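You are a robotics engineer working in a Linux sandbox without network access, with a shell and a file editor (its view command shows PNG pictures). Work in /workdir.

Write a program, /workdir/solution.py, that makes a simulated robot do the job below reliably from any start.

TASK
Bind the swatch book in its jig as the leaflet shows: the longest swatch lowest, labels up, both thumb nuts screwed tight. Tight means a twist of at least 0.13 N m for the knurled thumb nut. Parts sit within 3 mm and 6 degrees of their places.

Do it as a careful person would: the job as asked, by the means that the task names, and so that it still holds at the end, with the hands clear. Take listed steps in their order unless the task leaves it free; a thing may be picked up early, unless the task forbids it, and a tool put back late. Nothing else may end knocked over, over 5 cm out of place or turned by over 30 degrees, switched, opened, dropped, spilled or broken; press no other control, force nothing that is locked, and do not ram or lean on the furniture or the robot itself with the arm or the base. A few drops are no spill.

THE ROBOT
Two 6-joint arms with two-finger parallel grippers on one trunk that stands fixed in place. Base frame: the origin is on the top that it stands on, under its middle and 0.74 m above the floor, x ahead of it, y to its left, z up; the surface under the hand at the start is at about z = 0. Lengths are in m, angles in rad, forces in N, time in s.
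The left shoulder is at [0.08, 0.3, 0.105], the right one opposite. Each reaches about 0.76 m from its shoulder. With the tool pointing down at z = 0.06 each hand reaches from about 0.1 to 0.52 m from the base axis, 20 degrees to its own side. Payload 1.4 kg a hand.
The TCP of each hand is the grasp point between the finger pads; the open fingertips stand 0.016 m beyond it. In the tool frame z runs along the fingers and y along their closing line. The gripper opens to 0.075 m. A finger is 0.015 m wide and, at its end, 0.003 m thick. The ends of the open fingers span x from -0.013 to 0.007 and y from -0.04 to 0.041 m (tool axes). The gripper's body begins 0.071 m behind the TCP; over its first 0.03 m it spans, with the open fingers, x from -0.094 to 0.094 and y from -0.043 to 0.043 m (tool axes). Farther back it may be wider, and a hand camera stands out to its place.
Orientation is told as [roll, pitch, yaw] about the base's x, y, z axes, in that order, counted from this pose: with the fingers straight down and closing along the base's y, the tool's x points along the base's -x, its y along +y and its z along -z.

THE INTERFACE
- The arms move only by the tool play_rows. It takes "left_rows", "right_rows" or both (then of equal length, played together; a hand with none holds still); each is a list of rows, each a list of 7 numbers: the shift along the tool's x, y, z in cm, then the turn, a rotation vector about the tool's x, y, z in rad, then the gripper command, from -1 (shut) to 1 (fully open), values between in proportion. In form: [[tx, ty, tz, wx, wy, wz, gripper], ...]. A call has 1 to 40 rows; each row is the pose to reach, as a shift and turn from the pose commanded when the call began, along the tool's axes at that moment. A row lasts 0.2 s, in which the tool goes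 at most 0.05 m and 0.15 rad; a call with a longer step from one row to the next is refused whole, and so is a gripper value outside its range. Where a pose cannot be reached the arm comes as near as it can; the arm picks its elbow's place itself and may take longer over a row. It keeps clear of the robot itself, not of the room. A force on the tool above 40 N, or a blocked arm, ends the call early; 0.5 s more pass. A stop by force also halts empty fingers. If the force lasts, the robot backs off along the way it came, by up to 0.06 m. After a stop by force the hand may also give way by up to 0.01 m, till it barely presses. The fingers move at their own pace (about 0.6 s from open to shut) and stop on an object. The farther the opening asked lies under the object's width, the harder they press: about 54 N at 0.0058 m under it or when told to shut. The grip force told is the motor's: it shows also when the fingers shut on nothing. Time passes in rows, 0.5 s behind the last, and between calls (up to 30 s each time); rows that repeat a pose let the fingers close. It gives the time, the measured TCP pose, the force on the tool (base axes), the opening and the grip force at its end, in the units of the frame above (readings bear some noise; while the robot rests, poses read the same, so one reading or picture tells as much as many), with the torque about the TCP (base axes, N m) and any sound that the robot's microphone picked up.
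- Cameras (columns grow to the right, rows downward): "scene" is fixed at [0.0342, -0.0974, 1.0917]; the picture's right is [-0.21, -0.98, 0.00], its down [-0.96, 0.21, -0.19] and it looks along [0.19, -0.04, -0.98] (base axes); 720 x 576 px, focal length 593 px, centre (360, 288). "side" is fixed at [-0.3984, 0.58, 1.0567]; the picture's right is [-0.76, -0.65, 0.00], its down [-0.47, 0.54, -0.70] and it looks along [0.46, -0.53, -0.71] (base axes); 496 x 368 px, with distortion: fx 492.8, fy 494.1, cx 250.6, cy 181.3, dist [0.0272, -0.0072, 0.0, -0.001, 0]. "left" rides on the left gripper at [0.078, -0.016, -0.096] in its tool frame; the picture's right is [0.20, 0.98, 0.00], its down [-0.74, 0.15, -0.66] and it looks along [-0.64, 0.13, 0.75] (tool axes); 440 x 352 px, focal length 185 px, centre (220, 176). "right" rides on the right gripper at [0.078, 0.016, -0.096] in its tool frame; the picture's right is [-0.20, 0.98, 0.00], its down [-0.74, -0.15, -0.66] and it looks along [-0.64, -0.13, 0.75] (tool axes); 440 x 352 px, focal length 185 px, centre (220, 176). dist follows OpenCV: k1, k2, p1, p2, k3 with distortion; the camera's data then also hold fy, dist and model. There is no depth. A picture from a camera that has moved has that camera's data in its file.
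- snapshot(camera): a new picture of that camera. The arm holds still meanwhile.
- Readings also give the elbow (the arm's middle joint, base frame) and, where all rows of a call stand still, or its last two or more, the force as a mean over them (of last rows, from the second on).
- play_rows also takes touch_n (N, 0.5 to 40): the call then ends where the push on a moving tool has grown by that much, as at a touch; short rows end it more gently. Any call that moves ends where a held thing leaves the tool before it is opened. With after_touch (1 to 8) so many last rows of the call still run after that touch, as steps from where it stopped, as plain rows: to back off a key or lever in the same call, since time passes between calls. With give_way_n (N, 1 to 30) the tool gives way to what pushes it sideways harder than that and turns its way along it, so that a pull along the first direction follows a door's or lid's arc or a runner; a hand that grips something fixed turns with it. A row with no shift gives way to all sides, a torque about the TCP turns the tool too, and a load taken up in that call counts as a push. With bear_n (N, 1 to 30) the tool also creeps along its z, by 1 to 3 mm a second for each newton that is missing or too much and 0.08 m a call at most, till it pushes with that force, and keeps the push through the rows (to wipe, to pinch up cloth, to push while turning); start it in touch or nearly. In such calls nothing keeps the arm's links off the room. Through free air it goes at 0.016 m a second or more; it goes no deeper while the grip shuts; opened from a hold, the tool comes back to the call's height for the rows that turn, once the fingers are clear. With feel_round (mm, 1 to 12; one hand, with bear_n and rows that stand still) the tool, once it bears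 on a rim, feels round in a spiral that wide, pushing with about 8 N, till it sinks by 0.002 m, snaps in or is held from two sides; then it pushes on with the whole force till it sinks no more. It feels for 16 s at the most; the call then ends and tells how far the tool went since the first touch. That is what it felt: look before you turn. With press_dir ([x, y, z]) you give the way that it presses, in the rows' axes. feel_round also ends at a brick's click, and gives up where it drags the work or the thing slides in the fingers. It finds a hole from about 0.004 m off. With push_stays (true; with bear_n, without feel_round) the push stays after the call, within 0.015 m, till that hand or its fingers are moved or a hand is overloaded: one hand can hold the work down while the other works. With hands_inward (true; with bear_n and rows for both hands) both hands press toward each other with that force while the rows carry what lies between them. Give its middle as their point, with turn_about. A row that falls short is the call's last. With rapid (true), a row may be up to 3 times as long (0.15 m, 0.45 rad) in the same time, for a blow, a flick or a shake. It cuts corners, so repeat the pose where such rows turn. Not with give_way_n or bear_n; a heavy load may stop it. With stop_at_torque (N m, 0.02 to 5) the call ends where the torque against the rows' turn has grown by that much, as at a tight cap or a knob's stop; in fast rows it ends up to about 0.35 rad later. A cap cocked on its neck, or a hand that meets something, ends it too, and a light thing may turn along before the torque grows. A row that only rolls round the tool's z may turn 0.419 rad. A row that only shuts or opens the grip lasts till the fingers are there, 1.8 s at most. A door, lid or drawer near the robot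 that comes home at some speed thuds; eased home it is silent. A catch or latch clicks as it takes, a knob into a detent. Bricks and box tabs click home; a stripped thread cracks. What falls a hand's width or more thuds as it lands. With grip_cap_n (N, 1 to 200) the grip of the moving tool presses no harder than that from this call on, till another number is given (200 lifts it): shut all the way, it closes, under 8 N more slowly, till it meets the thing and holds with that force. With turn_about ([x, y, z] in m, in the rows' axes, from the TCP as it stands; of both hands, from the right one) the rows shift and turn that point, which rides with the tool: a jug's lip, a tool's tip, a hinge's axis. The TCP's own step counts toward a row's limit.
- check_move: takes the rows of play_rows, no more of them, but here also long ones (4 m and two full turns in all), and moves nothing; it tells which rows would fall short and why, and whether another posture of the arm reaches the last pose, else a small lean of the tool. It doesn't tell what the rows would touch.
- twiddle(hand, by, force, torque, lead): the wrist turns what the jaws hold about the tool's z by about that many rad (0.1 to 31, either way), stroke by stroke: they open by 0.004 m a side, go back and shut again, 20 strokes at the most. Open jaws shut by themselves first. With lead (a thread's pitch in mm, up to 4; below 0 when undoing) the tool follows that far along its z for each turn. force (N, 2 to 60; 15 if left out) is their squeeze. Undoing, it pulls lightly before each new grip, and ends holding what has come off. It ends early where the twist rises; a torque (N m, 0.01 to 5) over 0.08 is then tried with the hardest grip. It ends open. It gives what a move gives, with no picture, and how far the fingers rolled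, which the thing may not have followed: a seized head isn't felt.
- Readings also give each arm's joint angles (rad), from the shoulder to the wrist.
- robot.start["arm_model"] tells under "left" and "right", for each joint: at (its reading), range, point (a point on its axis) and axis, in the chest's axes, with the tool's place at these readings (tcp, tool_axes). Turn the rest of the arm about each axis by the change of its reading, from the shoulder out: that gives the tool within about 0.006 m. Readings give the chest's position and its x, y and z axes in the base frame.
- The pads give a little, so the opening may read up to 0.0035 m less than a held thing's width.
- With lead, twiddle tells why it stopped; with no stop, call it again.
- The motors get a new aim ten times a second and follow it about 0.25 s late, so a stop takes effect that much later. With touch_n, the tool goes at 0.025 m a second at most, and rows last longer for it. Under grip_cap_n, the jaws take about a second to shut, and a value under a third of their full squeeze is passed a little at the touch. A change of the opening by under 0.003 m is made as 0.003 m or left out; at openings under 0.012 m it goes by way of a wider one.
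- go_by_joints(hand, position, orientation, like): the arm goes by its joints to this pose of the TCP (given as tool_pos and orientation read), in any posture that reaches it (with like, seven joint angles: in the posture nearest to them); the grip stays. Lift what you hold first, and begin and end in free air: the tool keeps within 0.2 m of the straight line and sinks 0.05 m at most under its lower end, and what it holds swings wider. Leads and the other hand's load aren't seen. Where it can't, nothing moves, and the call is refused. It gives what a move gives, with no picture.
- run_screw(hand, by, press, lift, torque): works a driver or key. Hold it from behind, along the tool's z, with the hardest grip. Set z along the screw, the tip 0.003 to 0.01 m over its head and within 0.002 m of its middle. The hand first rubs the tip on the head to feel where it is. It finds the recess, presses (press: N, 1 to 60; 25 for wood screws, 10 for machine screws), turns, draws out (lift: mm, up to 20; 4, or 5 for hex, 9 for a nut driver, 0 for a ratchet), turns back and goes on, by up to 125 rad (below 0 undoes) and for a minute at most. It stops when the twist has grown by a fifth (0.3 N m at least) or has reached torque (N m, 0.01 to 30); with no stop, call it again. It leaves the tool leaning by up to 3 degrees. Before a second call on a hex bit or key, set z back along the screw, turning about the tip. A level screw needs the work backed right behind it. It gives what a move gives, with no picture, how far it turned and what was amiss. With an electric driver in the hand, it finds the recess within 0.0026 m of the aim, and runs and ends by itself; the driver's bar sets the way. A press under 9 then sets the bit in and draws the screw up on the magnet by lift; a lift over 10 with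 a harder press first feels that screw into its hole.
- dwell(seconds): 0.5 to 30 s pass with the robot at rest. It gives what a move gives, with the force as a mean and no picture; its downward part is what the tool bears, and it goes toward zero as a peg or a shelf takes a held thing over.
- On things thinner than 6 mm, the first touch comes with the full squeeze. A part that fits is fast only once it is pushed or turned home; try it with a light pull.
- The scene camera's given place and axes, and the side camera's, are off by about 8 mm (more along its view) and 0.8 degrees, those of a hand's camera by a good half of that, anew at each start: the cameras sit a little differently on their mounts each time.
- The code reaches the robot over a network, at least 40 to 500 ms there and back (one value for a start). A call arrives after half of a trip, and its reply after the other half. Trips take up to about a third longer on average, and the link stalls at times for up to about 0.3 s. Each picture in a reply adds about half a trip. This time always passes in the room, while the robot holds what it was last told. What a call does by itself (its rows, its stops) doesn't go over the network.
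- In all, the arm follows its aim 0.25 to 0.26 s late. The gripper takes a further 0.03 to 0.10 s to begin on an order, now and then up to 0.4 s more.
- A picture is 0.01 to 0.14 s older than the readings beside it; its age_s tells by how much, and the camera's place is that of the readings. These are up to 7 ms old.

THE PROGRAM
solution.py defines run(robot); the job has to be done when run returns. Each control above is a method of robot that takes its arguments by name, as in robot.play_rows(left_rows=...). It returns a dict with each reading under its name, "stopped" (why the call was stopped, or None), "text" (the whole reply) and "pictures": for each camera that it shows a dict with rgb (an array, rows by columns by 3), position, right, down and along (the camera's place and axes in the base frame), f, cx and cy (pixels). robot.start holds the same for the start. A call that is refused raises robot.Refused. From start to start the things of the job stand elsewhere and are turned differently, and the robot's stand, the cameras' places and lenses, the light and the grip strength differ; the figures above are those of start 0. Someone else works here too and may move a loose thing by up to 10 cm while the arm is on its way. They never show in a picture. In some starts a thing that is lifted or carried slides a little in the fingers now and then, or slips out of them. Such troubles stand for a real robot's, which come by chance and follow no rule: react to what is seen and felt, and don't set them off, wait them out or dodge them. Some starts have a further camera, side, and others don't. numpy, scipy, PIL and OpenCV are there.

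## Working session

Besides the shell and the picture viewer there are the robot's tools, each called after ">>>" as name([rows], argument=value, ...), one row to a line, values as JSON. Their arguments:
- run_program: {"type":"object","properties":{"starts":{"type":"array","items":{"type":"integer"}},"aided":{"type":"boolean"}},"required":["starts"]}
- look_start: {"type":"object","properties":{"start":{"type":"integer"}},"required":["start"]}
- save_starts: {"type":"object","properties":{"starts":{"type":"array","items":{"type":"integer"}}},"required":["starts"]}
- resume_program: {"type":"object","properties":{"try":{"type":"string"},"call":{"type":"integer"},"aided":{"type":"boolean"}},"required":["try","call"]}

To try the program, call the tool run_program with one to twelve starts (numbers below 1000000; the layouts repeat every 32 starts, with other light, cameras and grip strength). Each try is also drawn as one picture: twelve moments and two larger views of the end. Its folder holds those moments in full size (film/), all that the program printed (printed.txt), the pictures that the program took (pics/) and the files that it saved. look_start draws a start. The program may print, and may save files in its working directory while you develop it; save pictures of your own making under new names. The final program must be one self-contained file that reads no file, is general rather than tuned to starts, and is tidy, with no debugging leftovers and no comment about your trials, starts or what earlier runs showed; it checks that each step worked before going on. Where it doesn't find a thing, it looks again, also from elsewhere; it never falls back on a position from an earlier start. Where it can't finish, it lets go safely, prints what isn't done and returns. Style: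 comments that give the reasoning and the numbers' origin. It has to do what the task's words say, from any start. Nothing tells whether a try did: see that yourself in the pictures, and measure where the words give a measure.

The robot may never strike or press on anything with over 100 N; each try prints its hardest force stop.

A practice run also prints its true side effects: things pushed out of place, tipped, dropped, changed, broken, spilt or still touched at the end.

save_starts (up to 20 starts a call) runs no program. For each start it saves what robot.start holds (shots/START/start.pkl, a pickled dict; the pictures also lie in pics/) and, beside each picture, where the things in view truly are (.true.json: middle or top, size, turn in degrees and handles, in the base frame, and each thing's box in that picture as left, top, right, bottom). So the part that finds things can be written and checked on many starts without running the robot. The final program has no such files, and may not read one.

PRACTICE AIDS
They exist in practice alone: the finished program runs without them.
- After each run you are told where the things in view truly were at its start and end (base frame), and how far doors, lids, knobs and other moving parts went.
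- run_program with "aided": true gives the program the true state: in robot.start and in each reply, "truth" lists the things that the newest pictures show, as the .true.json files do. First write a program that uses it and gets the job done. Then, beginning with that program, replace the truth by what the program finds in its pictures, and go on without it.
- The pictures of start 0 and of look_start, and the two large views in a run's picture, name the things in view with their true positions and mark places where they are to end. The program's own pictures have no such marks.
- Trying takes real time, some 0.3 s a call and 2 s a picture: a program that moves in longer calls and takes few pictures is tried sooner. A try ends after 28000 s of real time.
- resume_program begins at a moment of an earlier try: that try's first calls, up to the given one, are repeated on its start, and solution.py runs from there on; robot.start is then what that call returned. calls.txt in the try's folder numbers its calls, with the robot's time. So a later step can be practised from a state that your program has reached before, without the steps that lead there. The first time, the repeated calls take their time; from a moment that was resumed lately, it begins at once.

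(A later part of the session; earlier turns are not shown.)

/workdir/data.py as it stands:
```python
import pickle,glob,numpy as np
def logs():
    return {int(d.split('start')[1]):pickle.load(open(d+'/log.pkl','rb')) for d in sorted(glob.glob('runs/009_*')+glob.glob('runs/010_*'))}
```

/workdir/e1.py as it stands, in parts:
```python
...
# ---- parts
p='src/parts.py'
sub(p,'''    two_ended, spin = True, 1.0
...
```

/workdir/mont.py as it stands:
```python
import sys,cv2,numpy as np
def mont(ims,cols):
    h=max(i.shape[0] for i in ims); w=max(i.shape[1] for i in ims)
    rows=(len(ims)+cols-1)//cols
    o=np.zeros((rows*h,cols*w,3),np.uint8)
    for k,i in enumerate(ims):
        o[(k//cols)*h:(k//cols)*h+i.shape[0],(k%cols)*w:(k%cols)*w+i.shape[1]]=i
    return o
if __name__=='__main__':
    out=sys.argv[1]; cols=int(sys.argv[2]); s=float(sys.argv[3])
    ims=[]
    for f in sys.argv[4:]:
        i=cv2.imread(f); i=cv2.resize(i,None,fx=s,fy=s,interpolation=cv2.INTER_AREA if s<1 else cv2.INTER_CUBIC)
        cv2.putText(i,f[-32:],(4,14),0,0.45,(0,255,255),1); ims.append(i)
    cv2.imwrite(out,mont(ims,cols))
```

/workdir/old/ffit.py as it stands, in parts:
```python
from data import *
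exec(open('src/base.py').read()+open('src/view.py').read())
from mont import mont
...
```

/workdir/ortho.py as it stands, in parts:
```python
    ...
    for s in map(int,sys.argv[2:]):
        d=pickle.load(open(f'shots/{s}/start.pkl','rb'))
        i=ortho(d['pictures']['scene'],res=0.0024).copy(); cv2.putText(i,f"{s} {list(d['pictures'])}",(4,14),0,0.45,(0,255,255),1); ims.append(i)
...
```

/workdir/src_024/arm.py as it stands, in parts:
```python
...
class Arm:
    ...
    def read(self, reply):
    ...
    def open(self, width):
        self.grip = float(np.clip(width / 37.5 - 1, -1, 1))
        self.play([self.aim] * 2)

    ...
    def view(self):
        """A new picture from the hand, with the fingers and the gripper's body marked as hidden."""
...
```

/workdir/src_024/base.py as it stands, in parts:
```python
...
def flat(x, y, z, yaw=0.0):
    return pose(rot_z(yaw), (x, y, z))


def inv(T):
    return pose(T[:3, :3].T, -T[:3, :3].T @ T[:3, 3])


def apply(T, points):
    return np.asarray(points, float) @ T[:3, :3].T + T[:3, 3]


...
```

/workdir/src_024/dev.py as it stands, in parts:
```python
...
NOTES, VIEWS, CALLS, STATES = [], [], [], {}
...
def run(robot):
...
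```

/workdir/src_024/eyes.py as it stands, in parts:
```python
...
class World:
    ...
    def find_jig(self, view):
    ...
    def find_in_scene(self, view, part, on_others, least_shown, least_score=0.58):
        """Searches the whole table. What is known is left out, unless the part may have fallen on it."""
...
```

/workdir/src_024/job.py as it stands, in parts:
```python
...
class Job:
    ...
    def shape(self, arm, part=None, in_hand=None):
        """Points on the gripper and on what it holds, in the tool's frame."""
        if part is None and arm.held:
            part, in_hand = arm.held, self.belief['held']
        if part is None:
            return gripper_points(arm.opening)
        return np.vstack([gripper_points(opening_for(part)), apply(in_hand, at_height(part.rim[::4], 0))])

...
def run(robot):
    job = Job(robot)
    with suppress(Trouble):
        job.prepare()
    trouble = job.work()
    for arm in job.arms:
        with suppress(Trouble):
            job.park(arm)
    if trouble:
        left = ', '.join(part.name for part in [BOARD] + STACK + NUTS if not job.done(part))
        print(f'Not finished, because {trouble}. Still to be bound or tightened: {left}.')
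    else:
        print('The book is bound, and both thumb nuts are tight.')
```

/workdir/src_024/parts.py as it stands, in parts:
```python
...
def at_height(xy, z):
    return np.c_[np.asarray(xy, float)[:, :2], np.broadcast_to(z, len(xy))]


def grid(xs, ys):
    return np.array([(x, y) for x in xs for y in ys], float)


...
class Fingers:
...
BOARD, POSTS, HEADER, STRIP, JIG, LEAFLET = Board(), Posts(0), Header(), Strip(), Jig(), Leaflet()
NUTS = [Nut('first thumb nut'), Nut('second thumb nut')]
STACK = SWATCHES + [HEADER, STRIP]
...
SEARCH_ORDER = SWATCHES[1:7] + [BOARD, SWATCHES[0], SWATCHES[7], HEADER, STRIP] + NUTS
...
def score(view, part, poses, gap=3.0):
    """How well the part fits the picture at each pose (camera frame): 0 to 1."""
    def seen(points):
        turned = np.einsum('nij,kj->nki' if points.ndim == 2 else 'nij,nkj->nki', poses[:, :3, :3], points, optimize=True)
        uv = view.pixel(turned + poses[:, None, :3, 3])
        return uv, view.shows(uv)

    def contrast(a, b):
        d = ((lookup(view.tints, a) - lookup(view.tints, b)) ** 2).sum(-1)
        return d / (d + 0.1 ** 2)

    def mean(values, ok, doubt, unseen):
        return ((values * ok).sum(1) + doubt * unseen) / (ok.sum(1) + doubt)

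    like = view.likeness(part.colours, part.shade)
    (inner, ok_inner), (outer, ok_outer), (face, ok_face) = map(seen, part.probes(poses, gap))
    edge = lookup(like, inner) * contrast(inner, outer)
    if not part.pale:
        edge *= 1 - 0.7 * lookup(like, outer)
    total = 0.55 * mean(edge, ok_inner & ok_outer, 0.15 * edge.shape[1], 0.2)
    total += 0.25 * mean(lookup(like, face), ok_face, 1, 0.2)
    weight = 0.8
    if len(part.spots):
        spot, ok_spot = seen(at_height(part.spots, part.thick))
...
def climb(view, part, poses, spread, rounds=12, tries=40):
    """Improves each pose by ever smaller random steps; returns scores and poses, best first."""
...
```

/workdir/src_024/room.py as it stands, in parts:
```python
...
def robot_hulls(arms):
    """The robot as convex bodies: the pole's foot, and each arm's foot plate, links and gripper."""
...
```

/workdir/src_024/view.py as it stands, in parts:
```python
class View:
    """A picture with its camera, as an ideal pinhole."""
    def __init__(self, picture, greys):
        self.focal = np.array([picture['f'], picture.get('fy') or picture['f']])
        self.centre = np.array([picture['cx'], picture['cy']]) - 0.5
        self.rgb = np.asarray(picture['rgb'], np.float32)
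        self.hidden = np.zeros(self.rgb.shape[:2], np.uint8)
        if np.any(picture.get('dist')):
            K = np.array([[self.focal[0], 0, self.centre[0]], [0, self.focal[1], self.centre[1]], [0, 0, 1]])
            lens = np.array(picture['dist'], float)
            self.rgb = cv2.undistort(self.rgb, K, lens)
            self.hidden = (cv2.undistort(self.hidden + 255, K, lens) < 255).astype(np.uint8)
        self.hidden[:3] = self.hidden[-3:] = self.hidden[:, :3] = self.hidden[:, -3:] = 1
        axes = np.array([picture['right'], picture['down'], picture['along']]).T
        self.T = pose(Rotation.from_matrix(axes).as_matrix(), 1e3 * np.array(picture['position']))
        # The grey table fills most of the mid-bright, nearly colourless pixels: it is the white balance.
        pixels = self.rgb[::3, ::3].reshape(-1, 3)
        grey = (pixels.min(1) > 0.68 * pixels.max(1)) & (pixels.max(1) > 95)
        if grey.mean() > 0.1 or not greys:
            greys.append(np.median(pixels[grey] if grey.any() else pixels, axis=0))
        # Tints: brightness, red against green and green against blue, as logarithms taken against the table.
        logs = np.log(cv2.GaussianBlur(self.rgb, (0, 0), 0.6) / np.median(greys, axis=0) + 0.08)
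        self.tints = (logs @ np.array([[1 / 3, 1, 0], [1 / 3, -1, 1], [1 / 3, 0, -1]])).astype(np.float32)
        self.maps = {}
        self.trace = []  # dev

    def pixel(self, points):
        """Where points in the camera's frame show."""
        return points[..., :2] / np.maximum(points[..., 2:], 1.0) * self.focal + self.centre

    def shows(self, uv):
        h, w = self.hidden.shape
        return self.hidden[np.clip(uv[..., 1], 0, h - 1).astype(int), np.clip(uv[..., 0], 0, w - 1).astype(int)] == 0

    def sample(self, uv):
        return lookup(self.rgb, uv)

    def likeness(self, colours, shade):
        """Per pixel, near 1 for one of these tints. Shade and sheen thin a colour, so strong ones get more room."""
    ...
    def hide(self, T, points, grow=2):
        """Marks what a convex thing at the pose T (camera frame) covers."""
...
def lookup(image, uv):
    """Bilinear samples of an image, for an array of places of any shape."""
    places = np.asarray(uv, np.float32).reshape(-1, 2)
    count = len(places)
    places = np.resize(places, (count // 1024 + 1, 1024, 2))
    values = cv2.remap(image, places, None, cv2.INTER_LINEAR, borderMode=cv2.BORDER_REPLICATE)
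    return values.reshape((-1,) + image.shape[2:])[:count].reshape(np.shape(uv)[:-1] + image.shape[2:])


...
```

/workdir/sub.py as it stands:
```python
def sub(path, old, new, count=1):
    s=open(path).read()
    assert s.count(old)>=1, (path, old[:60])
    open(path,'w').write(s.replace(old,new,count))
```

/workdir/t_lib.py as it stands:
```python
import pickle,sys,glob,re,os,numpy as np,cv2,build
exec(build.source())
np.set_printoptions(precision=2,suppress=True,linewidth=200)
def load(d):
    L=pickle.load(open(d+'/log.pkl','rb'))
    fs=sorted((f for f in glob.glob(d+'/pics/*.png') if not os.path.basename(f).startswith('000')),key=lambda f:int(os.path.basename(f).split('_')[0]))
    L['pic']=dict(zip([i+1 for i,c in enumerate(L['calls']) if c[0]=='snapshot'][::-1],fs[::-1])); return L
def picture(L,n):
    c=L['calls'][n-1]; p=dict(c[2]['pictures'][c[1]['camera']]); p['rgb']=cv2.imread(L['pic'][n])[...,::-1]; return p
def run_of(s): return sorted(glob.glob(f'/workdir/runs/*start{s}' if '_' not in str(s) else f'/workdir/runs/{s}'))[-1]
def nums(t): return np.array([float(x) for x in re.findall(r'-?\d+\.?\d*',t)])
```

View /workdir/v/a.png

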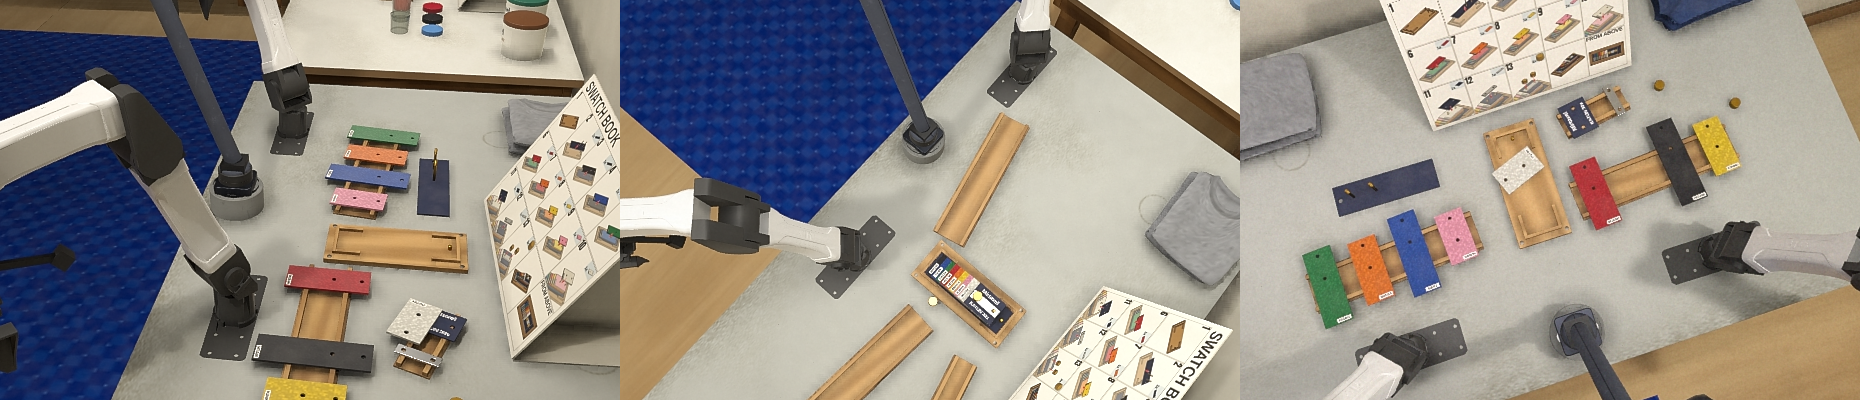

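```bash
cd /workdir && cat t_scene.py; ls shots | wc -l; ls shots/0 shots/0/pics; python -c "
import json;print(json.dumps(json.load(open('shots/0/pics/000_scene.true.json')))[:700])"
```

```text
from t_lib import *
import pickle as pk
class R:
    Refused=Exception
    def __init__(s,start): s.start=start
for d in sorted(glob.glob('runs/'+sys.argv[1]+'_*')):
    L=load(d); n=next(i+1 for i,c in enumerate(L['calls']) if c[0]=='snapshot' and c[1]['camera']=='scene')
    k=n-2
    while L['calls'][k][0]=='snapshot': k-=1
    J=Job(R(L['calls'][k][2])); w=J.world; v=View(picture(L,n),[]); NOTES.clear(); w.find_jig(v)
    for hull in robot_hulls(J.arms): v.hide(inv(J.belief['scene']), hull)
    for p in SEARCH_ORDER: w.find_in_scene(v,p,False,0.75)
    tr=[np.array(t['centre'][:2])*1e3 for t in L['calls'][n-1][2]['truth'] if 'nut' in t['name']]
    print(d[-2:],'missing',[p.name for p in SEARCH_ORDER if p not in w.lying],'alikes',[p.name[:6] for p,_ in w.misses],[t.split('nut ')[1][:4] for _,_,t in NOTES if 'nut' in t],[round(min(np.linalg.norm(J.belief[p.name][:2,3]-t) for t in tr)) for p in NUTS if p in w.lying],flush=True)
32
shots/0:
pics
start.pkl

shots/0/pics:
000_left.json
000_left.png
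000_left.true.json
000_right.json
000_right.png
000_right.true.json
000_scene.json
000_scene.png
000_scene.true.json
000_side.json
000_side.png
000_side.true.json
{"time_s": 0.0, "things": [{"name": "back board", "centre": [0.405, 0.19, 0.025], "size": [0.06, 0.202, 0.05], "yaw": -1.0, "tilt": 0, "foot_top_z": [0.0, 0.05], "box": [112, 216, 223, 266]}, {"name": "black swatch card", "centre": [0.18, -0.411, 0.014], "size": [0.054, 0.172, 0.004], "yaw": -99.0, "tilt": 0, "foot_top_z": [0.012, 0.016], "box": [496, 257, 529, 334]}, {"name": "blue swatch card", "centre": [0.22, 0.095, 0.014], "size": [0.054, 0.16, 0.004], "yaw": -110.0, "tilt": 0, "foot_top_z": [0.012, 0.016], "box": [210, 280, 255, 371]}, {"name": "green swatch card", "centre": [0.278, 0.255, 0.014], "size": [0.054, 0.148, 0.004], "yaw": -110.0, "tilt": 0, "foot_top_z": [0.012, 0.016], "b
```

>>> save_starts(starts=[200,201,202,203,204,205,206,207,208,209,210,211,212,213,214,215,216,217,218,219])

```text
shots/200: start.pkl, pics/000_scene.true.json, pics/000_right.true.json, pics/000_left.true.json, pics/000_side.true.json
shots/201: start.pkl, pics/000_scene.true.json, pics/000_right.true.json, pics/000_left.true.json, pics/000_side.true.json
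shots/202: start.pkl, pics/000_scene.true.json, pics/000_right.true.json, pics/000_left.true.json, pics/000_side.true.json
shots/203: start.pkl, pics/000_scene.true.json, pics/000_right.true.json, pics/000_left.true.json, pics/000_side.true.json
shots/204: start.pkl, pics/000_scene.true.json, pics/000_right.true.json, pics/000_left.true.json, pics/000_side.true.json
shots/205: start.pkl, pics/000_scene.true.json, pics/000_right.true.json, pics/000_left.true.json, pics/000_side.true.json
shots/206: start.pkl, pics/000_scene.true.json, pics/000_right.true.json, pics/000_left.true.json, pics/000_side.true.json
shots/207: start.pkl, pics/000_scene.true.json, pics/000_right.true.json, pics/000_left.true.json, pics/000_side.true.json
shots/208: start.pkl, pics/000_scene.true.json, pics/000_right.true.json, pics/000_left.true.json, pics/000_side.true.json
shots/209: start.pkl, pics/000_scene.true.json, pics/000_right.true.json, pics/000_left.true.json, pics/000_side.true.json
shots/210: start.pkl, pics/000_scene.true.json, pics/000_right.true.json, pics/000_left.true.json, pics/000_side.true.json
shots/211: start.pkl, pics/000_scene.true.json, pics/000_right.true.json, pics/000_left.true.json, pics/000_side.true.json
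shots/212: start.pkl, pics/000_scene.true.json, pics/000_right.true.json, pics/000_left.true.json, pics/000_side.true.json
shots/213: start.pkl, pics/000_scene.true.json, pics/000_right.true.json, pics/000_left.true.json, pics/000_side.true.json
shots/214: start.pkl, pics/000_scene.true.json, pics/000_right.true.json, pics/000_left.true.json, pics/000_side.true.json
shots/215: start.pkl, pics/000_scene.true.json, pics/000_right.true.json, pics/000_left.true.json, pics/000_side.true.json
shots/216: start.pkl, pics/000_scene.true.json, pics/000_right.true.json, pics/000_left.true.json, pics/000_side.true.json
shots/217: start.pkl, pics/000_scene.true.json, pics/000_right.true.json, pics/000_left.true.json, pics/000_side.true.json
shots/218: start.pkl, pics/000_scene.true.json, pics/000_right.true.json, pics/000_left.true.json, pics/000_side.true.json
shots/219: start.pkl, pics/000_scene.true.json, pics/000_right.true.json, pics/000_left.true.json, pics/000_side.true.json
```

>>> save_starts(starts=[220,221,222,223,224,225,226,227,228,229,230,231,232,233,234,235,236,237,238,239])

```text
shots/220: start.pkl, pics/000_scene.true.json, pics/000_right.true.json, pics/000_left.true.json, pics/000_side.true.json
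shots/221: start.pkl, pics/000_scene.true.json, pics/000_right.true.json, pics/000_left.true.json, pics/000_side.true.json
shots/222: start.pkl, pics/000_scene.true.json, pics/000_right.true.json, pics/000_left.true.json, pics/000_side.true.json
shots/223: start.pkl, pics/000_scene.true.json, pics/000_right.true.json, pics/000_left.true.json, pics/000_side.true.json
shots/224: start.pkl, pics/000_scene.true.json, pics/000_right.true.json, pics/000_left.true.json, pics/000_side.true.json
shots/225: start.pkl, pics/000_scene.true.json, pics/000_right.true.json, pics/000_left.true.json, pics/000_side.true.json
shots/226: start.pkl, pics/000_scene.true.json, pics/000_right.true.json, pics/000_left.true.json, pics/000_side.true.json
shots/227: start.pkl, pics/000_scene.true.json, pics/000_right.true.json, pics/000_left.true.json, pics/000_side.true.json
shots/228: start.pkl, pics/000_scene.true.json, pics/000_right.true.json, pics/000_left.true.json, pics/000_side.true.json
shots/229: start.pkl, pics/000_scene.true.json, pics/000_right.true.json, pics/000_left.true.json, pics/000_side.true.json
shots/230: start.pkl, pics/000_scene.true.json, pics/000_right.true.json, pics/000_left.true.json, pics/000_side.true.json
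shots/231: start.pkl, pics/000_scene.true.json, pics/000_right.true.json, pics/000_left.true.json, pics/000_side.true.json
shots/232: start.pkl, pics/000_scene.true.json, pics/000_right.true.json, pics/000_left.true.json, pics/000_side.true.json
shots/233: start.pkl, pics/000_scene.true.json, pics/000_right.true.json, pics/000_left.true.json, pics/000_side.true.json
shots/234: start.pkl, pics/000_scene.true.json, pics/000_right.true.json, pics/000_left.true.json, pics/000_side.true.json
shots/235: start.pkl, pics/000_scene.true.json, pics/000_right.true.json, pics/000_left.true.json, pics/000_side.true.json
shots/236: start.pkl, pics/000_scene.true.json, pics/000_right.true.json, pics/000_left.true.json, pics/000_side.true.json
shots/237: start.pkl, pics/000_scene.true.json, pics/000_right.true.json, pics/000_left.true.json, pics/000_side.true.json
shots/238: start.pkl, pics/000_scene.true.json, pics/000_right.true.json, pics/000_left.true.json, pics/000_side.true.json
shots/239: start.pkl, pics/000_scene.true.json, pics/000_right.true.json, pics/000_left.true.json, pics/000_side.true.json
```

>>> save_starts(starts=[240,241,242,243,244,245,246,247,248,249,250,251,252,253,254,255,256,257,258,259])

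```text
shots/240: start.pkl, pics/000_scene.true.json, pics/000_right.true.json, pics/000_left.true.json, pics/000_side.true.json
shots/241: start.pkl, pics/000_scene.true.json, pics/000_right.true.json, pics/000_left.true.json, pics/000_side.true.json
shots/242: start.pkl, pics/000_scene.true.json, pics/000_right.true.json, pics/000_left.true.json, pics/000_side.true.json
shots/243: start.pkl, pics/000_scene.true.json, pics/000_right.true.json, pics/000_left.true.json, pics/000_side.true.json
shots/244: start.pkl, pics/000_scene.true.json, pics/000_right.true.json, pics/000_left.true.json, pics/000_side.true.json
shots/245: start.pkl, pics/000_scene.true.json, pics/000_right.true.json, pics/000_left.true.json, pics/000_side.true.json
shots/246: start.pkl, pics/000_scene.true.json, pics/000_right.true.json, pics/000_left.true.json, pics/000_side.true.json
shots/247: start.pkl, pics/000_scene.true.json, pics/000_right.true.json, pics/000_left.true.json, pics/000_side.true.json
shots/248: start.pkl, pics/000_scene.true.json, pics/000_right.true.json, pics/000_left.true.json, pics/000_side.true.json
shots/249: start.pkl, pics/000_scene.true.json, pics/000_right.true.json, pics/000_left.true.json, pics/000_side.true.json
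shots/250: start.pkl, pics/000_scene.true.json, pics/000_right.true.json, pics/000_left.true.json, pics/000_side.true.json
shots/251: start.pkl, pics/000_scene.true.json, pics/000_right.true.json, pics/000_left.true.json, pics/000_side.true.json
shots/252: start.pkl, pics/000_scene.true.json, pics/000_right.true.json, pics/000_left.true.json, pics/000_side.true.json
shots/253: start.pkl, pics/000_scene.true.json, pics/000_right.true.json, pics/000_left.true.json, pics/000_side.true.json
shots/254: start.pkl, pics/000_scene.true.json, pics/000_right.true.json, pics/000_left.true.json, pics/000_side.true.json
shots/255: start.pkl, pics/000_scene.true.json, pics/000_right.true.json, pics/000_left.true.json, pics/000_side.true.json
shots/256: start.pkl, pics/000_scene.true.json, pics/000_right.true.json, pics/000_left.true.json, pics/000_side.true.json
shots/257: start.pkl, pics/000_scene.true.json, pics/000_right.true.json, pics/000_left.true.json, pics/000_side.true.json
shots/258: start.pkl, pics/000_scene.true.json, pics/000_right.true.json, pics/000_left.true.json, pics/000_side.true.json
shots/259: start.pkl, pics/000_scene.true.json, pics/000_right.true.json, pics/000_left.true.json, pics/000_side.true.json
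```

>>> save_starts(starts=[260,261,262,263,264,265,266,267,268,269,270,271,272,273,274,275,276,277,278,279])

```text
shots/260: start.pkl, pics/000_scene.true.json, pics/000_right.true.json, pics/000_left.true.json, pics/000_side.true.json
shots/261: start.pkl, pics/000_scene.true.json, pics/000_right.true.json, pics/000_left.true.json, pics/000_side.true.json
shots/262: start.pkl, pics/000_scene.true.json, pics/000_right.true.json, pics/000_left.true.json, pics/000_side.true.json
shots/263: start.pkl, pics/000_scene.true.json, pics/000_right.true.json, pics/000_left.true.json, pics/000_side.true.json
shots/264: start.pkl, pics/000_scene.true.json, pics/000_right.true.json, pics/000_left.true.json, pics/000_side.true.json
shots/265: start.pkl, pics/000_scene.true.json, pics/000_right.true.json, pics/000_left.true.json, pics/000_side.true.json
shots/266: start.pkl, pics/000_scene.true.json, pics/000_right.true.json, pics/000_left.true.json, pics/000_side.true.json
shots/267: start.pkl, pics/000_scene.true.json, pics/000_right.true.json, pics/000_left.true.json, pics/000_side.true.json
shots/268: start.pkl, pics/000_scene.true.json, pics/000_right.true.json, pics/000_left.true.json, pics/000_side.true.json
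shots/269: start.pkl, pics/000_scene.true.json, pics/000_right.true.json, pics/000_left.true.json, pics/000_side.true.json
shots/270: start.pkl, pics/000_scene.true.json, pics/000_right.true.json, pics/000_left.true.json, pics/000_side.true.json
shots/271: start.pkl, pics/000_scene.true.json, pics/000_right.true.json, pics/000_left.true.json, pics/000_side.true.json
shots/272: start.pkl, pics/000_scene.true.json, pics/000_right.true.json, pics/000_left.true.json, pics/000_side.true.json
shots/273: start.pkl, pics/000_scene.true.json, pics/000_right.true.json, pics/000_left.true.json, pics/000_side.true.json
shots/274: start.pkl, pics/000_scene.true.json, pics/000_right.true.json, pics/000_left.true.json, pics/000_side.true.json
shots/275: start.pkl, pics/000_scene.true.json, pics/000_right.true.json, pics/000_left.true.json, pics/000_side.true.json
shots/276: start.pkl, pics/000_scene.true.json, pics/000_right.true.json, pics/000_left.true.json, pics/000_side.true.json
shots/277: start.pkl, pics/000_scene.true.json, pics/000_right.true.json, pics/000_left.true.json, pics/000_side.true.json
shots/278: start.pkl, pics/000_scene.true.json, pics/000_right.true.json, pics/000_left.true.json, pics/000_side.true.json
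shots/279: start.pkl, pics/000_scene.true.json, pics/000_right.true.json, pics/000_left.true.json, pics/000_side.true.json
```

>>> save_starts(starts=[280,281,282,283,284,285,286,287,288,289,290,291,292,293,294,295,296,297,298,299])

```text
shots/280: start.pkl, pics/000_scene.true.json, pics/000_right.true.json, pics/000_left.true.json, pics/000_side.true.json
shots/281: start.pkl, pics/000_scene.true.json, pics/000_right.true.json, pics/000_left.true.json, pics/000_side.true.json
shots/282: start.pkl, pics/000_scene.true.json, pics/000_right.true.json, pics/000_left.true.json, pics/000_side.true.json
shots/283: start.pkl, pics/000_scene.true.json, pics/000_right.true.json, pics/000_left.true.json, pics/000_side.true.json
shots/284: start.pkl, pics/000_scene.true.json, pics/000_right.true.json, pics/000_left.true.json, pics/000_side.true.json
shots/285: start.pkl, pics/000_scene.true.json, pics/000_right.true.json, pics/000_left.true.json, pics/000_side.true.json
shots/286: start.pkl, pics/000_scene.true.json, pics/000_right.true.json, pics/000_left.true.json, pics/000_side.true.json
shots/287: start.pkl, pics/000_scene.true.json, pics/000_right.true.json, pics/000_left.true.json, pics/000_side.true.json
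shots/288: start.pkl, pics/000_scene.true.json, pics/000_right.true.json, pics/000_left.true.json, pics/000_side.true.json
shots/289: start.pkl, pics/000_scene.true.json, pics/000_right.true.json, pics/000_left.true.json, pics/000_side.true.json
shots/290: start.pkl, pics/000_scene.true.json, pics/000_right.true.json, pics/000_left.true.json, pics/000_side.true.json
shots/291: start.pkl, pics/000_scene.true.json, pics/000_right.true.json, pics/000_left.true.json, pics/000_side.true.json
shots/292: start.pkl, pics/000_scene.true.json, pics/000_right.true.json, pics/000_left.true.json, pics/000_side.true.json
shots/293: start.pkl, pics/000_scene.true.json, pics/000_right.true.json, pics/000_left.true.json, pics/000_side.true.json
shots/294: start.pkl, pics/000_scene.true.json, pics/000_right.true.json, pics/000_left.true.json, pics/000_side.true.json
shots/295: start.pkl, pics/000_scene.true.json, pics/000_right.true.json, pics/000_left.true.json, pics/000_side.true.json
shots/296: start.pkl, pics/000_scene.true.json, pics/000_right.true.json, pics/000_left.true.json, pics/000_side.true.json
shots/297: start.pkl, pics/000_scene.true.json, pics/000_right.true.json, pics/000_left.true.json, pics/000_side.true.json
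shots/298: start.pkl, pics/000_scene.true.json, pics/000_right.true.json, pics/000_left.true.json, pics/000_side.true.json
shots/299: start.pkl, pics/000_scene.true.json, pics/000_right.true.json, pics/000_left.true.json, pics/000_side.true.json
```

```bash
cd /workdir && cat > t_shots.py <<'E'
"""t_shots.py k n : scene search on saved starts (part k of n) -> ev_k.pkl"""
from t_lib import *
import json
cv2.setNumThreads(1)
class R:
    Refused=Exception
    def __init__(s,start): s.start=start
def cases():
    for d in sorted(glob.glob('shots/*'),key=lambda d:int(d[6:])):
        yield d[6:],lambda d=d:(lambda st:(st,st['pictures']['scene'],json.load(open(d+'/pics/000_scene.true.json'))['things']))(pickle.load(open(d+'/start.pkl','rb')))
    for d in sorted(glob.glob('runs/02[04]_*')+glob.glob('runs/01[6-9]_*')):
        def get(d=d):
            L=load(d); n=next(i+1 for i,c in enumerate(L['calls']) if c[0]=='snapshot' and c[1]['camera']=='scene'); k=n-2
            while L['calls'][k][0]=='snapshot': k-=1
            return L['calls'][k][2],picture(L,n),L['calls'][n-1][2]['truth']
        yield d[5:],get
def true_pose(t,part):
    c=np.array(t['centre'])*1e3; z=0 if part in NUTS or part is BOARD else c[2]-part.thick/2
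    return flat(c[0],c[1],z,radians(t['yaw']+90))@flat(-(part.x0+part.x1)/2,0,0)
def truths(things,part):
    key='thumb nut' if part in NUTS else part.name
    return [true_pose(t,part) for t in things if key in t['name']]
if __name__=='__main__':
    out=[]; k,n=map(int,sys.argv[1:3]); only=sys.argv[3].split(',') if len(sys.argv)>3 else None
    for name,get in list(cases())[k::n]:
        if only and name not in only: continue
        try: st,pic,things=get()
        except Exception as e: continue
        J=Job(R(st)); w=J.world; v=View(pic,[]); NOTES.clear()
        if not w.find_jig(v): out.append(dict(name=name,part='jig',score=0,found=False,err=0,shown=1,tint=None)); continue
        out.append(dict(name=name,part='jig',score=nums(NOTES[-1][2])[0],found=True,err=0,shown=1,tint=None))
        for hull in robot_hulls(J.arms): v.hide(inv(J.belief['scene']), hull)
        for p in SEARCH_ORDER:
            NOTES.clear(); w.find_in_scene(v,p,False,0.75); sc=[t for _,_,t in NOTES if t.startswith('scene')]
            Ts=truths(things,p); cam=J.belief['scene']; mid=[(p.x0+p.x1)/2,0,0]
            err=min([np.linalg.norm((apply(J.belief[p.name],mid)-apply(T,mid))[:2]) for T in Ts],default=999) if p in w.lying else None
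            if p in NUTS and len(Ts)==2 and NUTS[0] in w.lying: Ts=sorted(Ts,key=lambda T:np.linalg.norm((T-J.belief[NUTS[0].name])[:2,3]))[NUTS.index(p):]
            r=dict(name=name,part=p.name,score=nums(sc[0])[0] if sc else 0,found=p in w.lying,err=err,shown=0,tint=None,alikes=sum(m is p for m,_ in w.misses))
            if Ts:
                T=inv(cam)@Ts[0]; r['shown']=v.shows(v.pixel(apply(T,at_height(p.rim,0)))).mean(); r['uv']=v.pixel(apply(T,mid))
                uv=v.pixel(apply(T,at_height(p.face,p.thick))); ok=v.shows(uv)
                if ok.any(): r['tint']=np.median(lookup(v.tints,uv)[ok],0)
                u=r['uv'].astype(int); r['crop']=np.pad(v.rgb.astype(np.uint8),((200,200),(200,200),(0,0)))[u[1]+155:u[1]+245,u[0]+155:u[0]+245]
            out.append(r)
    pickle.dump(out,open(f'ev_{k}.pkl','wb'))
E
cat > t_ev.py <<'E'
import pickle,numpy as np,cv2,sys
from mont import mont
E=sum((pickle.load(open(f'ev_{k}.pkl','rb')) for k in (0,1)),[])
bad=[]
for p in dict.fromkeys(e['part'] for e in E):
    es=[e for e in E if e['part']==p and e['shown']>0.9]; s=np.array([e['score'] for e in es])
    b=[e for e in es if not e['found'] or e['err']>40]; wrong=[e for e in E if e['part']==p and e['shown']<=0.9 and e['found'] and e['err']>40]
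    print(f"{p:17} n{len(es)} pct",np.percentile(s,[1,5,25,50]).round(2),'bad',[(e['name'].replace('_start','s'),e['score'],'W'*e['found']) for e in b][:7],len(b),'wrong when hidden',len(wrong),'alikes',sum(e.get('alikes',0) for e in es)); bad+=b
ims=[]
for e in bad[:60]:
    if 'crop' in e and e['crop'].shape==(90,90,3):
        im=cv2.resize(e['crop'][...,::-1],None,fx=2,fy=2); cv2.putText(im,e['name'][-3:]+' '+e['part'][:6],(2,14),0,.5,(0,0,255),2); ims.append(im)
if ims: cv2.imwrite('v/a.png',mont(ims,min(10,len(ims))))
E
export OMP_NUM_THREADS=1 OPENBLAS_NUM_THREADS=1; time (python t_shots.py 0 2 & python t_shots.py 1 2; wait); python t_ev.py
```

```text
Still running in the background as job /tmp/bash_jobs.1000/1f4fdc0ac3c5 (pid 10249).
```

```bash
cd /workdir; cat /tmp/bash_jobs.1000/1f4fdc0ac3c5/rc 2>/dev/null; cat /tmp/bash_jobs.1000/1f4fdc0ac3c5/stdout /tmp/bash_jobs.1000/1f4fdc0ac3c5/stderr; ps aux | grep t_shots | head -3; ls -la ev_*.pkl
```

```text
1

real	13m24.658s
user	18m10.998s
sys	1m25.233s
Traceback (most recent call last):
  File "/workdir/t_ev.py", line 3, in <module>
    E=sum((pickle.load(open(f'ev_{k}.pkl','rb')) for k in (0,1)),[])
  File "/workdir/t_ev.py", line 3, in <genexpr>
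    E=sum((pickle.load(open(f'ev_{k}.pkl','rb')) for k in (0,1)),[])
                       ~~~~^^^^^^^^^^^^^^^^^^^^
FileNotFoundError: [Errno 2] No such file or directory: 'ev_0.pkl'
agent    10287 14.2  0.0   4320  2668 ?        S    01:38   0:00 grep t_shots
-rw-r--r-- 1 agent agent 21355909 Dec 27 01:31 ev_1.pkl
```

```bash
cd /workdir && free -m | head -2; cat /sys/fs/cgroup/memory.max 2>/dev/null; sed -i 's/u\[0\]+155:u\[0\]+245\]$/u[0]+155:u[0]+245].copy()/' t_shots.py && export OMP_NUM_THREADS=1 OPENBLAS_NUM_THREADS=1 && timeout 570 /usr/bin/env python t_shots.py 0 2; ls -la ev_0.pkl && python t_ev.py
```

```text
               total        used        free      shared  buff/cache   available
Mem:            3984         372        3315          13         528        3612ls: cannot access 'ev_0.pkl': No such file or directory
```

```bash
cd /workdir && python - <<'E'
from t_shots import *
import resource
os.makedirs('cases',exist_ok=True)
for name,get in cases():
    try: st,pic,things=get()
    except Exception as e: print(name,'skip'); continue
    st={k:v for k,v in st.items() if k not in('pictures','truth')}
    pickle.dump((st,pic,things),open(f'cases/{name}.pkl','wb'))
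print(len(os.listdir('cases')),resource.getrusage(0).ru_maxrss/1e3)
E
python - <<'E'
import re
s=open('/workdir/t_shots.py').read()
a=s.index('def cases():'); b=s.index('def true_pose')
s=s[:a]+'''def cases():
    for f in sorted(glob.glob('cases/*.pkl')): yield f[6:-4],lambda f=f:pickle.load(open(f,'rb'))
'''+s[b:]
open('/workdir/t_shots.py','w').write(s)
E
cat > t_prof.py <<'E'
from t_shots import *
import cProfile,resource
st,pic,things=pickle.load(open('cases/024_start89.pkl','rb'))
def f():
    J=Job(R(st)); w=J.world; v=View(pic,[]); w.find_jig(v)
    for hull in robot_hulls(J.arms): v.hide(inv(J.belief['scene']), hull)
    for p in SEARCH_ORDER: w.find_in_scene(v,p,False,0.75)
cProfile.run('f()',sort='tottime'); print(resource.getrusage(0).ru_maxrss/1e3)
E
OMP_NUM_THREADS=1 python t_prof.py | head -20;  OMP_NUM_THREADS=1 python t_prof.py | tail -1
```

```text
016_start33 skip
017_start33 skip
018_start33 skip
168 143.26
         1035725 function calls (1035655 primitive calls) in 28.607 seconds

   Ordered by: internal time

   ncalls  tottime  percall  cumtime  percall filename:lineno(function)
     4340    6.296    0.001    6.296    0.001 <string>:155(pixel)
     6115    3.589    0.001    3.589    0.001 {remap}
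    37857    2.867    0.000    2.867    0.000 {method 'reshape' of 'numpy.ndarray' objects}
     4007    2.191    0.001   14.448    0.004 <string>:523(seen)
     8306    1.782    0.000    1.782    0.000 {method 'reduce' of 'numpy.ufunc' objects}
     4071    1.518    0.000    3.126    0.001 <string>:159(shows)
     3951    1.158    0.000    1.605    0.000 numeric.py:1002(tensordot)
     8185    0.902    0.000    0.903    0.000 _methods.py:98(_clip)
     6115    0.763    0.000    0.939    0.000 fromnumeric.py:1533(resize)
    19902    0.717    0.000    0.717    0.000 {built-in method numpy.asarray}
     8808    0.576    0.000    0.576    0.000 {method 'astype' of 'numpy.ndarray' objects}
     2045    0.507    0.000    6.319    0.003 <string>:528(contrast)
     4035    0.502    0.000    0.502    0.000 {built-in method numpy._core._multiarray_umath.c_einsum}
      939    0.363    0.000    0.635    0.001 <string>:166(likeness)
      472    0.361    0.001    0.361    0.001 <string>:50(apply)
190.824Traceback (most recent call last):
  File "/workdir/t_prof.py", line 8, in <module>
    cProfile.run('f()',sort='tottime'); print(resource.getrusage(0).ru_maxrss/1e3)
    ~~~~~~~~~~~~^^^^^^^^^^^^^^^^^^^^^^
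    return _pyprofile._Utils(Profile).run(statement, filename, sort)
           ~~~~~~~~~~~~~~~~~~~~~~~~~~~~~~^^^^^^^^^^^^^^^^^^^^^^^^^^^
    self._show(prof, filename, sort)
    ~~~~~~~~~~^^^^^^^^^^^^^^^^^^^^^^
    prof.print_stats(sort)
    ~~~~~~~~~~~~~~~~^^^^^^
    pstats.Stats(self).strip_dirs().sort_stats(*sort).print_stats()
    ~~~~~~~~~~~~~~~~~~~~~~~~~~~~~~~~~~~~~~~~~~~~~~~~~~~~~~~~~~~~~^^
    self.print_line(func)
    ~~~~~~~~~~~~~~~^^^^^^
    print(func_std_string(func), file=self.stream)
    ~~~~~^^^^^^^^^^^^^^^^^^^^^^^^^^^^^^^^^^^^^^^^^
BrokenPipeError: [Errno 32] Broken pipe
```

```bash
cd /workdir && python -c "import pickle;pickle.dump([],open('ev_0.pkl','wb'))" && python t_ev.py
```

```text
jig               n84 pct [0.   0.   0.57 0.68] bad [('17', 0, ''), ('19', 0, ''), ('21', 0, ''), ('209', 0, ''), ('211', 0, ''), ('213', 0, ''), ('239', 0, '')] 17 wrong when hidden 0 alikes 0
blue swatch       n53 pct [0.71 0.72 0.76 0.77] bad [('225', np.float64(0.79), 'W')] 1 wrong when hidden 0 alikes 0
green swatch      n45 pct [0.72 0.75 0.78 0.8 ] bad [] 0 wrong when hidden 0 alikes 0
red swatch        n66 pct [0.67 0.69 0.73 0.75] bad [] 0 wrong when hidden 0 alikes 0
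orange swatch     n53 pct [0.68 0.69 0.71 0.73] bad [('225', np.float64(0.71), 'W')] 1 wrong when hidden 0 alikes 0
yellow swatch     n46 pct [0.62 0.69 0.71 0.73] bad [('217', np.float64(0.58), '')] 1 wrong when hidden 0 alikes 0
pink swatch       n52 pct [0.75 0.75 0.76 0.78] bad [('225', np.float64(0.78), 'W')] 1 wrong when hidden 0 alikes 0
back board        n36 pct [0.74 0.77 0.79 0.81] bad [('225', np.float64(0.77), 'W')] 1 wrong when hidden 0 alikes 0
black swatch      n45 pct [0.66 0.68 0.71 0.75] bad [] 0 wrong when hidden 0 alikes 66
white swatch      n57 pct [0.65 0.72 0.81 0.84] bad [('25', np.float64(0.82), ''), ('225', np.float64(0.83), 'W'), ('024s88', np.float64(0.62), '')] 3 wrong when hidden 1 alikes 191
header card       n57 pct [0.45 0.54 0.74 0.78] bad [('23', np.float64(0.56), ''), ('215', np.float64(0.64), 'W'), ('247', np.float64(0.43), ''), ('279', np.float64(0.48), ''), ('019s87', np.float64(0.46), '')] 5 wrong when hidden 0 alikes 26
binding strip     n51 pct [0.   0.   0.72 0.77] bad [('23', 0, ''), ('215', np.float64(0.63), ''), ('247', 0, ''), ('279', 0, ''), ('019s87', 0, '')] 5 wrong when hidden 1 alikes 82
first thumb nut   n58 pct [0.79 0.79 0.82 0.82] bad [] 0 wrong when hidden 3 alikes 88
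second thumb nut  n54 pct [0.43 0.72 0.8  0.81] bad [('020s82', np.float64(0.43), ''), ('024s114', np.float64(0.42), '')] 2 wrong when hidden 4 alikes 26
```

View /workdir/v/a.png

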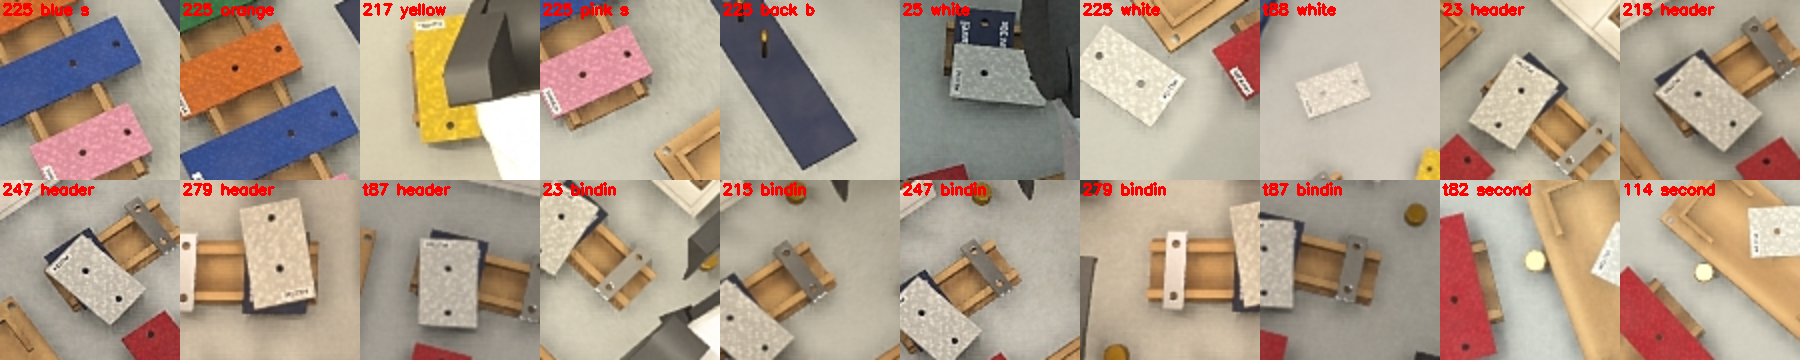

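```bash
cd /workdir && python - <<'E'
from sub import sub
sub('src/parts.py','''    def seen(points):
        turned = np.einsum('nij,kj->nki' if points.ndim == 2 else 'nij,nkj->nki', poses[:, :3, :3], points, optimize=True)
        uv = view.pixel(turned + poses[:, None, :3, 3])
        return uv, view.shows(uv)

    def contrast(a, b):
        d = ((lookup(view.tints, a) - lookup(view.tints, b)) ** 2).sum(-1)
        return d / (d + 0.1 ** 2)
''','''    def seen(points):
        x, y, z = np.moveaxis(points, -1, 0).astype(np.float32)
        u, v, depth = (row[:, :1] * x + row[:, 1:2] * y + row[:, 2:3] * z + row[:, 3:] for row in projection)
        uv = cv2.merge([u / np.maximum(depth, 1), v / np.maximum(depth, 1)])
        return uv, cv2.remap(view.hidden, uv, None, cv2.INTER_NEAREST, borderValue=1) == 0

    def contrast(a, b):
        d = cv2.transform(np.square(lookup(view.tints, a) - lookup(view.tints, b)), np.ones((1, 3)))
        return d / (d + 0.1 ** 2)
''')
sub('src/parts.py','''    like = view.likeness(part.colours, part.shade)
    (inner''','''    projection = np.einsum('ij,njk->ink', view.K, poses[:, :3]).astype(np.float32)
    like = view.likeness(part.colours, part.shade)
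    (inner''')
sub('src/view.py','''        if np.any(picture.get('dist')):
            K = np.array([[self.focal[0], 0, self.centre[0]], [0, self.focal[1], self.centre[1]], [0, 0, 1]])
            lens = np.array(picture['dist'], float)
            self.rgb = cv2.undistort(self.rgb, K, lens)
            self.hidden = (cv2.undistort(self.hidden + 255, K, lens) < 255).astype(np.uint8)
''','''        self.K = np.array([[self.focal[0], 0, self.centre[0]], [0, self.focal[1], self.centre[1]], [0, 0, 1]])
        if np.any(picture.get('dist')):
            lens = np.array(picture['dist'], float)
            self.rgb = cv2.undistort(self.rgb, self.K, lens)
            self.hidden = (cv2.undistort(self.hidden + 255, self.K, lens) < 255).astype(np.uint8)
''')
sub('src/view.py','''    places = np.asarray(uv, np.float32).reshape(-1, 2)
    count = len(places)
    places = np.resize(places, (count // 1024 + 1, 1024, 2))
    values = cv2.remap(image, places, None, cv2.INTER_LINEAR, borderMode=cv2.BORDER_REPLICATE)
    return values.reshape((-1,) + image.shape[2:])[:count].reshape(np.shape(uv)[:-1] + image.shape[2:])''',
'''    count = np.size(uv) // 2
    # OpenCV takes fewer than 32767 places to a row.
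    places = np.zeros((count // 1024 + 1, 1024, 2), np.float32)
    places.reshape(-1, 2)[:count] = np.reshape(uv, (-1, 2))
    values = cv2.remap(image, places, None, cv2.INTER_LINEAR, borderMode=cv2.BORDER_REPLICATE)
    return values.reshape((-1,) + image.shape[2:])[:count].reshape(np.shape(uv)[:-1] + image.shape[2:])''')
E
export OMP_NUM_THREADS=1; python t_prof.py > prof.txt; head -14 prof.txt | cut -c1-100
cat > t_tint.py <<'E'
from t_shots import *
rows=[]
for name,get in cases():
    st,pic,things=get(); J=Job(R(st)); v=View(pic,[])
    for hull in robot_hulls(J.arms): v.hide(inv(v.T), hull, 8)
    # camera offset: best common shift of all parts
    items=[(p,T) for p in [BOARD]+STACK+NUTS[:1] for T in truths(things,p)]
    sh=grid(np.arange(-45,46,3.),np.arange(-45,46,3.)); tot=0
    for p,T in items:
        P=np.tile(T,(len(sh),1,1)); P[:,:2,3]+=sh; tot=tot+score(v,p,inv(v.T)@P,3.)
    d=sh[np.argmax(tot)]
    for p,T in items:
        T=T.copy(); T[:2,3]+=d; s,P=climb(v,p,(inv(v.T)@T)[None],np.array([3,3,0,0,0,.02]),8,20); T=P[0]
        uv=v.pixel(apply(T,at_height(p.face,p.thick)))
        if v.shows(v.pixel(apply(T,at_height(p.rim,0)))).mean()>.9: rows.append((name,p.name,s[0],np.median(lookup(v.tints,uv),0),np.median(v.sample(uv),0),d))
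pickle.dump(rows,open('tints.pkl','wb'))
for p in dict.fromkeys(r[1] for r in rows):
    rs=sorted((r for r in rows if r[1]==p),key=lambda r:r[2]); t=np.array([r[3] for r in rs])
    print(p,len(rs),'median',np.median(t,0),'sd',t.std(0))
    print('    ',' | '.join(f'{r[0][-3:]} {r[2]:.2f} {r[3]}' for r in rs[:4]))
print(sorted({(round(np.hypot(*r[5])),r[0]) for r in rows})[-6:])
E
time python t_tint.py
```

```text
         506922 function calls (506852 primitive calls) in 14.439 seconds

   Ordered by: internal time

   ncalls  tottime  percall  cumtime  percall filename:lineno(function)
    10122    3.899    0.000    3.899    0.000 {remap}
    16028    3.088    0.000    3.088    0.000 <string>:526(<genexpr>)
     4007    0.824    0.000    4.958    0.001 <string>:524(seen)
     6266    0.629    0.000    0.629    0.000 {method 'reduce' of 'numpy.ufunc' objects}
     2045    0.518    0.000    3.315    0.002 <string>:530(contrast)
     6115    0.482    0.000    4.200    0.001 <string>:198(lookup)
      482    0.374    0.001    0.375    0.001 <string>:50(apply)
      939    0.343    0.000    0.598    0.001 <string>:166(likeness)
      561    0.295    0.001    0.295    0.001 {built-in method numpy._core._multiarray_umath.c_einsu
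blue swatch 121 median [-0.53 -0.29 -0.57] sd [0.06 0.03 0.02]
     240 0.48 [-0.77 -0.08 -0.5 ] | t89 0.53 [-0.21 -0.13 -0.37] | 26 0.68 [-0.54 -0.28 -0.56] | 206 0.69 [-0.58 -0.29 -0.58]
green swatch 107 median [-0.61 -0.57  0.35] sd [0.06 0.04 0.02]
     t89 0.34 [-0.23 -0.27  0.18] | 240 0.48 [-0.92 -0.34  0.39] | 298 0.51 [-0.69 -0.57  0.36] | t77 0.54 [-0.62 -0.58  0.36]
red swatch 139 median [-0.59  0.96 -0.1 ] sd [0.05 0.03 0.01]
     t89 0.59 [-0.36  0.67 -0.06] | 237 0.65 [-0.54  0.75 -0.06] | t88 0.67 [-0.57  0.94 -0.11] | 295 0.68 [-0.58  0.96 -0.1 ]
orange swatch 128 median [-0.4   0.56  0.62] sd [0.06 0.03 0.04]
     t89 0.38 [-0.08  0.4   0.28] | 240 0.54 [-0.68  0.75  0.67] | 281 0.57 [-0.42  0.58  0.65] | 206 0.63 [-0.43  0.55  0.61]
yellow swatch 112 median [-0.24  0.14  1.02] sd [0.06 0.01 0.03]
     217 0.57 [-0.27  0.14  0.96] | 288 0.57 [-0.22  0.14  1.05] | 12 0.64 [-0.33  0.15  1.04] | 241 0.69 [-0.25  0.14  0.99]
pink swatch 125 median [ 0.05  0.35 -0.16] sd [0.04 0.02 0.01]
     240 0.61 [-0.23  0.5  -0.11] | t89 0.69 [ 0.14  0.29 -0.13] | 206 0.69 [ 0.06  0.34 -0.16] | 26 0.71 [ 0.04  0.34 -0.15]
back board 86 median [-0.71 -0.04 -0.25] sd [0.05 0.02 0.01]
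     240 0.34 [-0.95  0.16 -0.19] | t77 0.69 [-0.73 -0.04 -0.26] | 264 0.71 [-0.8  -0.04 -0.26] | t88 0.72 [-0.7  -0.04 -0.25]
white swatch 133 median [0.19 0.01 0.  ] sd [0.07 0.02 0.01]
     240 0.33 [-0.1   0.19  0.05] | 258 0.71 [ 0.    0.01 -0.  ] | 280 0.71 [0.12 0.01 0.01] | 273 0.71 [0.01 0.02 0.01]
header card 135 median [-0.71 -0.04 -0.25] sd [0.17 0.02 0.05]
     23 0.19 [0.09 0.02 0.01] | 215 0.20 [0.09 0.02 0.  ] | t87 0.21 [ 0.25  0.01 -0.  ] | 279 0.23 [0.13 0.01 0.01]
binding strip 137 median [-0.13  0.02  0.01] sd [0.19 0.02 0.03]
     240 0.33 [-0.41  0.21  0.06] | t88 0.60 [-0.16  0.02  0.01] | 248 0.61 [-0.17  0.04  0.04] | t68 0.63 [-0.15  0.01 -0.01]
first thumb nut 262 median [-0.51  0.23  0.8 ] sd [0.23 0.06 0.17]
     290 0.13 [0.   0.02 0.04] | 239 0.15 [ 0.24  0.01 -0.02] | 16 0.21 [0.07 0.02 0.02] | 272 0.21 [0.03 0.02 0.02]
black swatch 116 median [-0.91  0.02 -0.05] sd [0.05 0.01 0.01]
     206 0.64 [-0.93 -0.   -0.05] | 255 0.65 [-0.9   0.02 -0.04] | 19 0.66 [-0.92  0.02 -0.05] | 202 0.67 [-0.95  0.02 -0.03]
[(31, '12'), (31, '207'), (33, '236'), (36, '251'), (38, '020_start73'), (39, '020_start84')]
real	3m13.367s
user	3m10.675s
sys	0m2.372s
```

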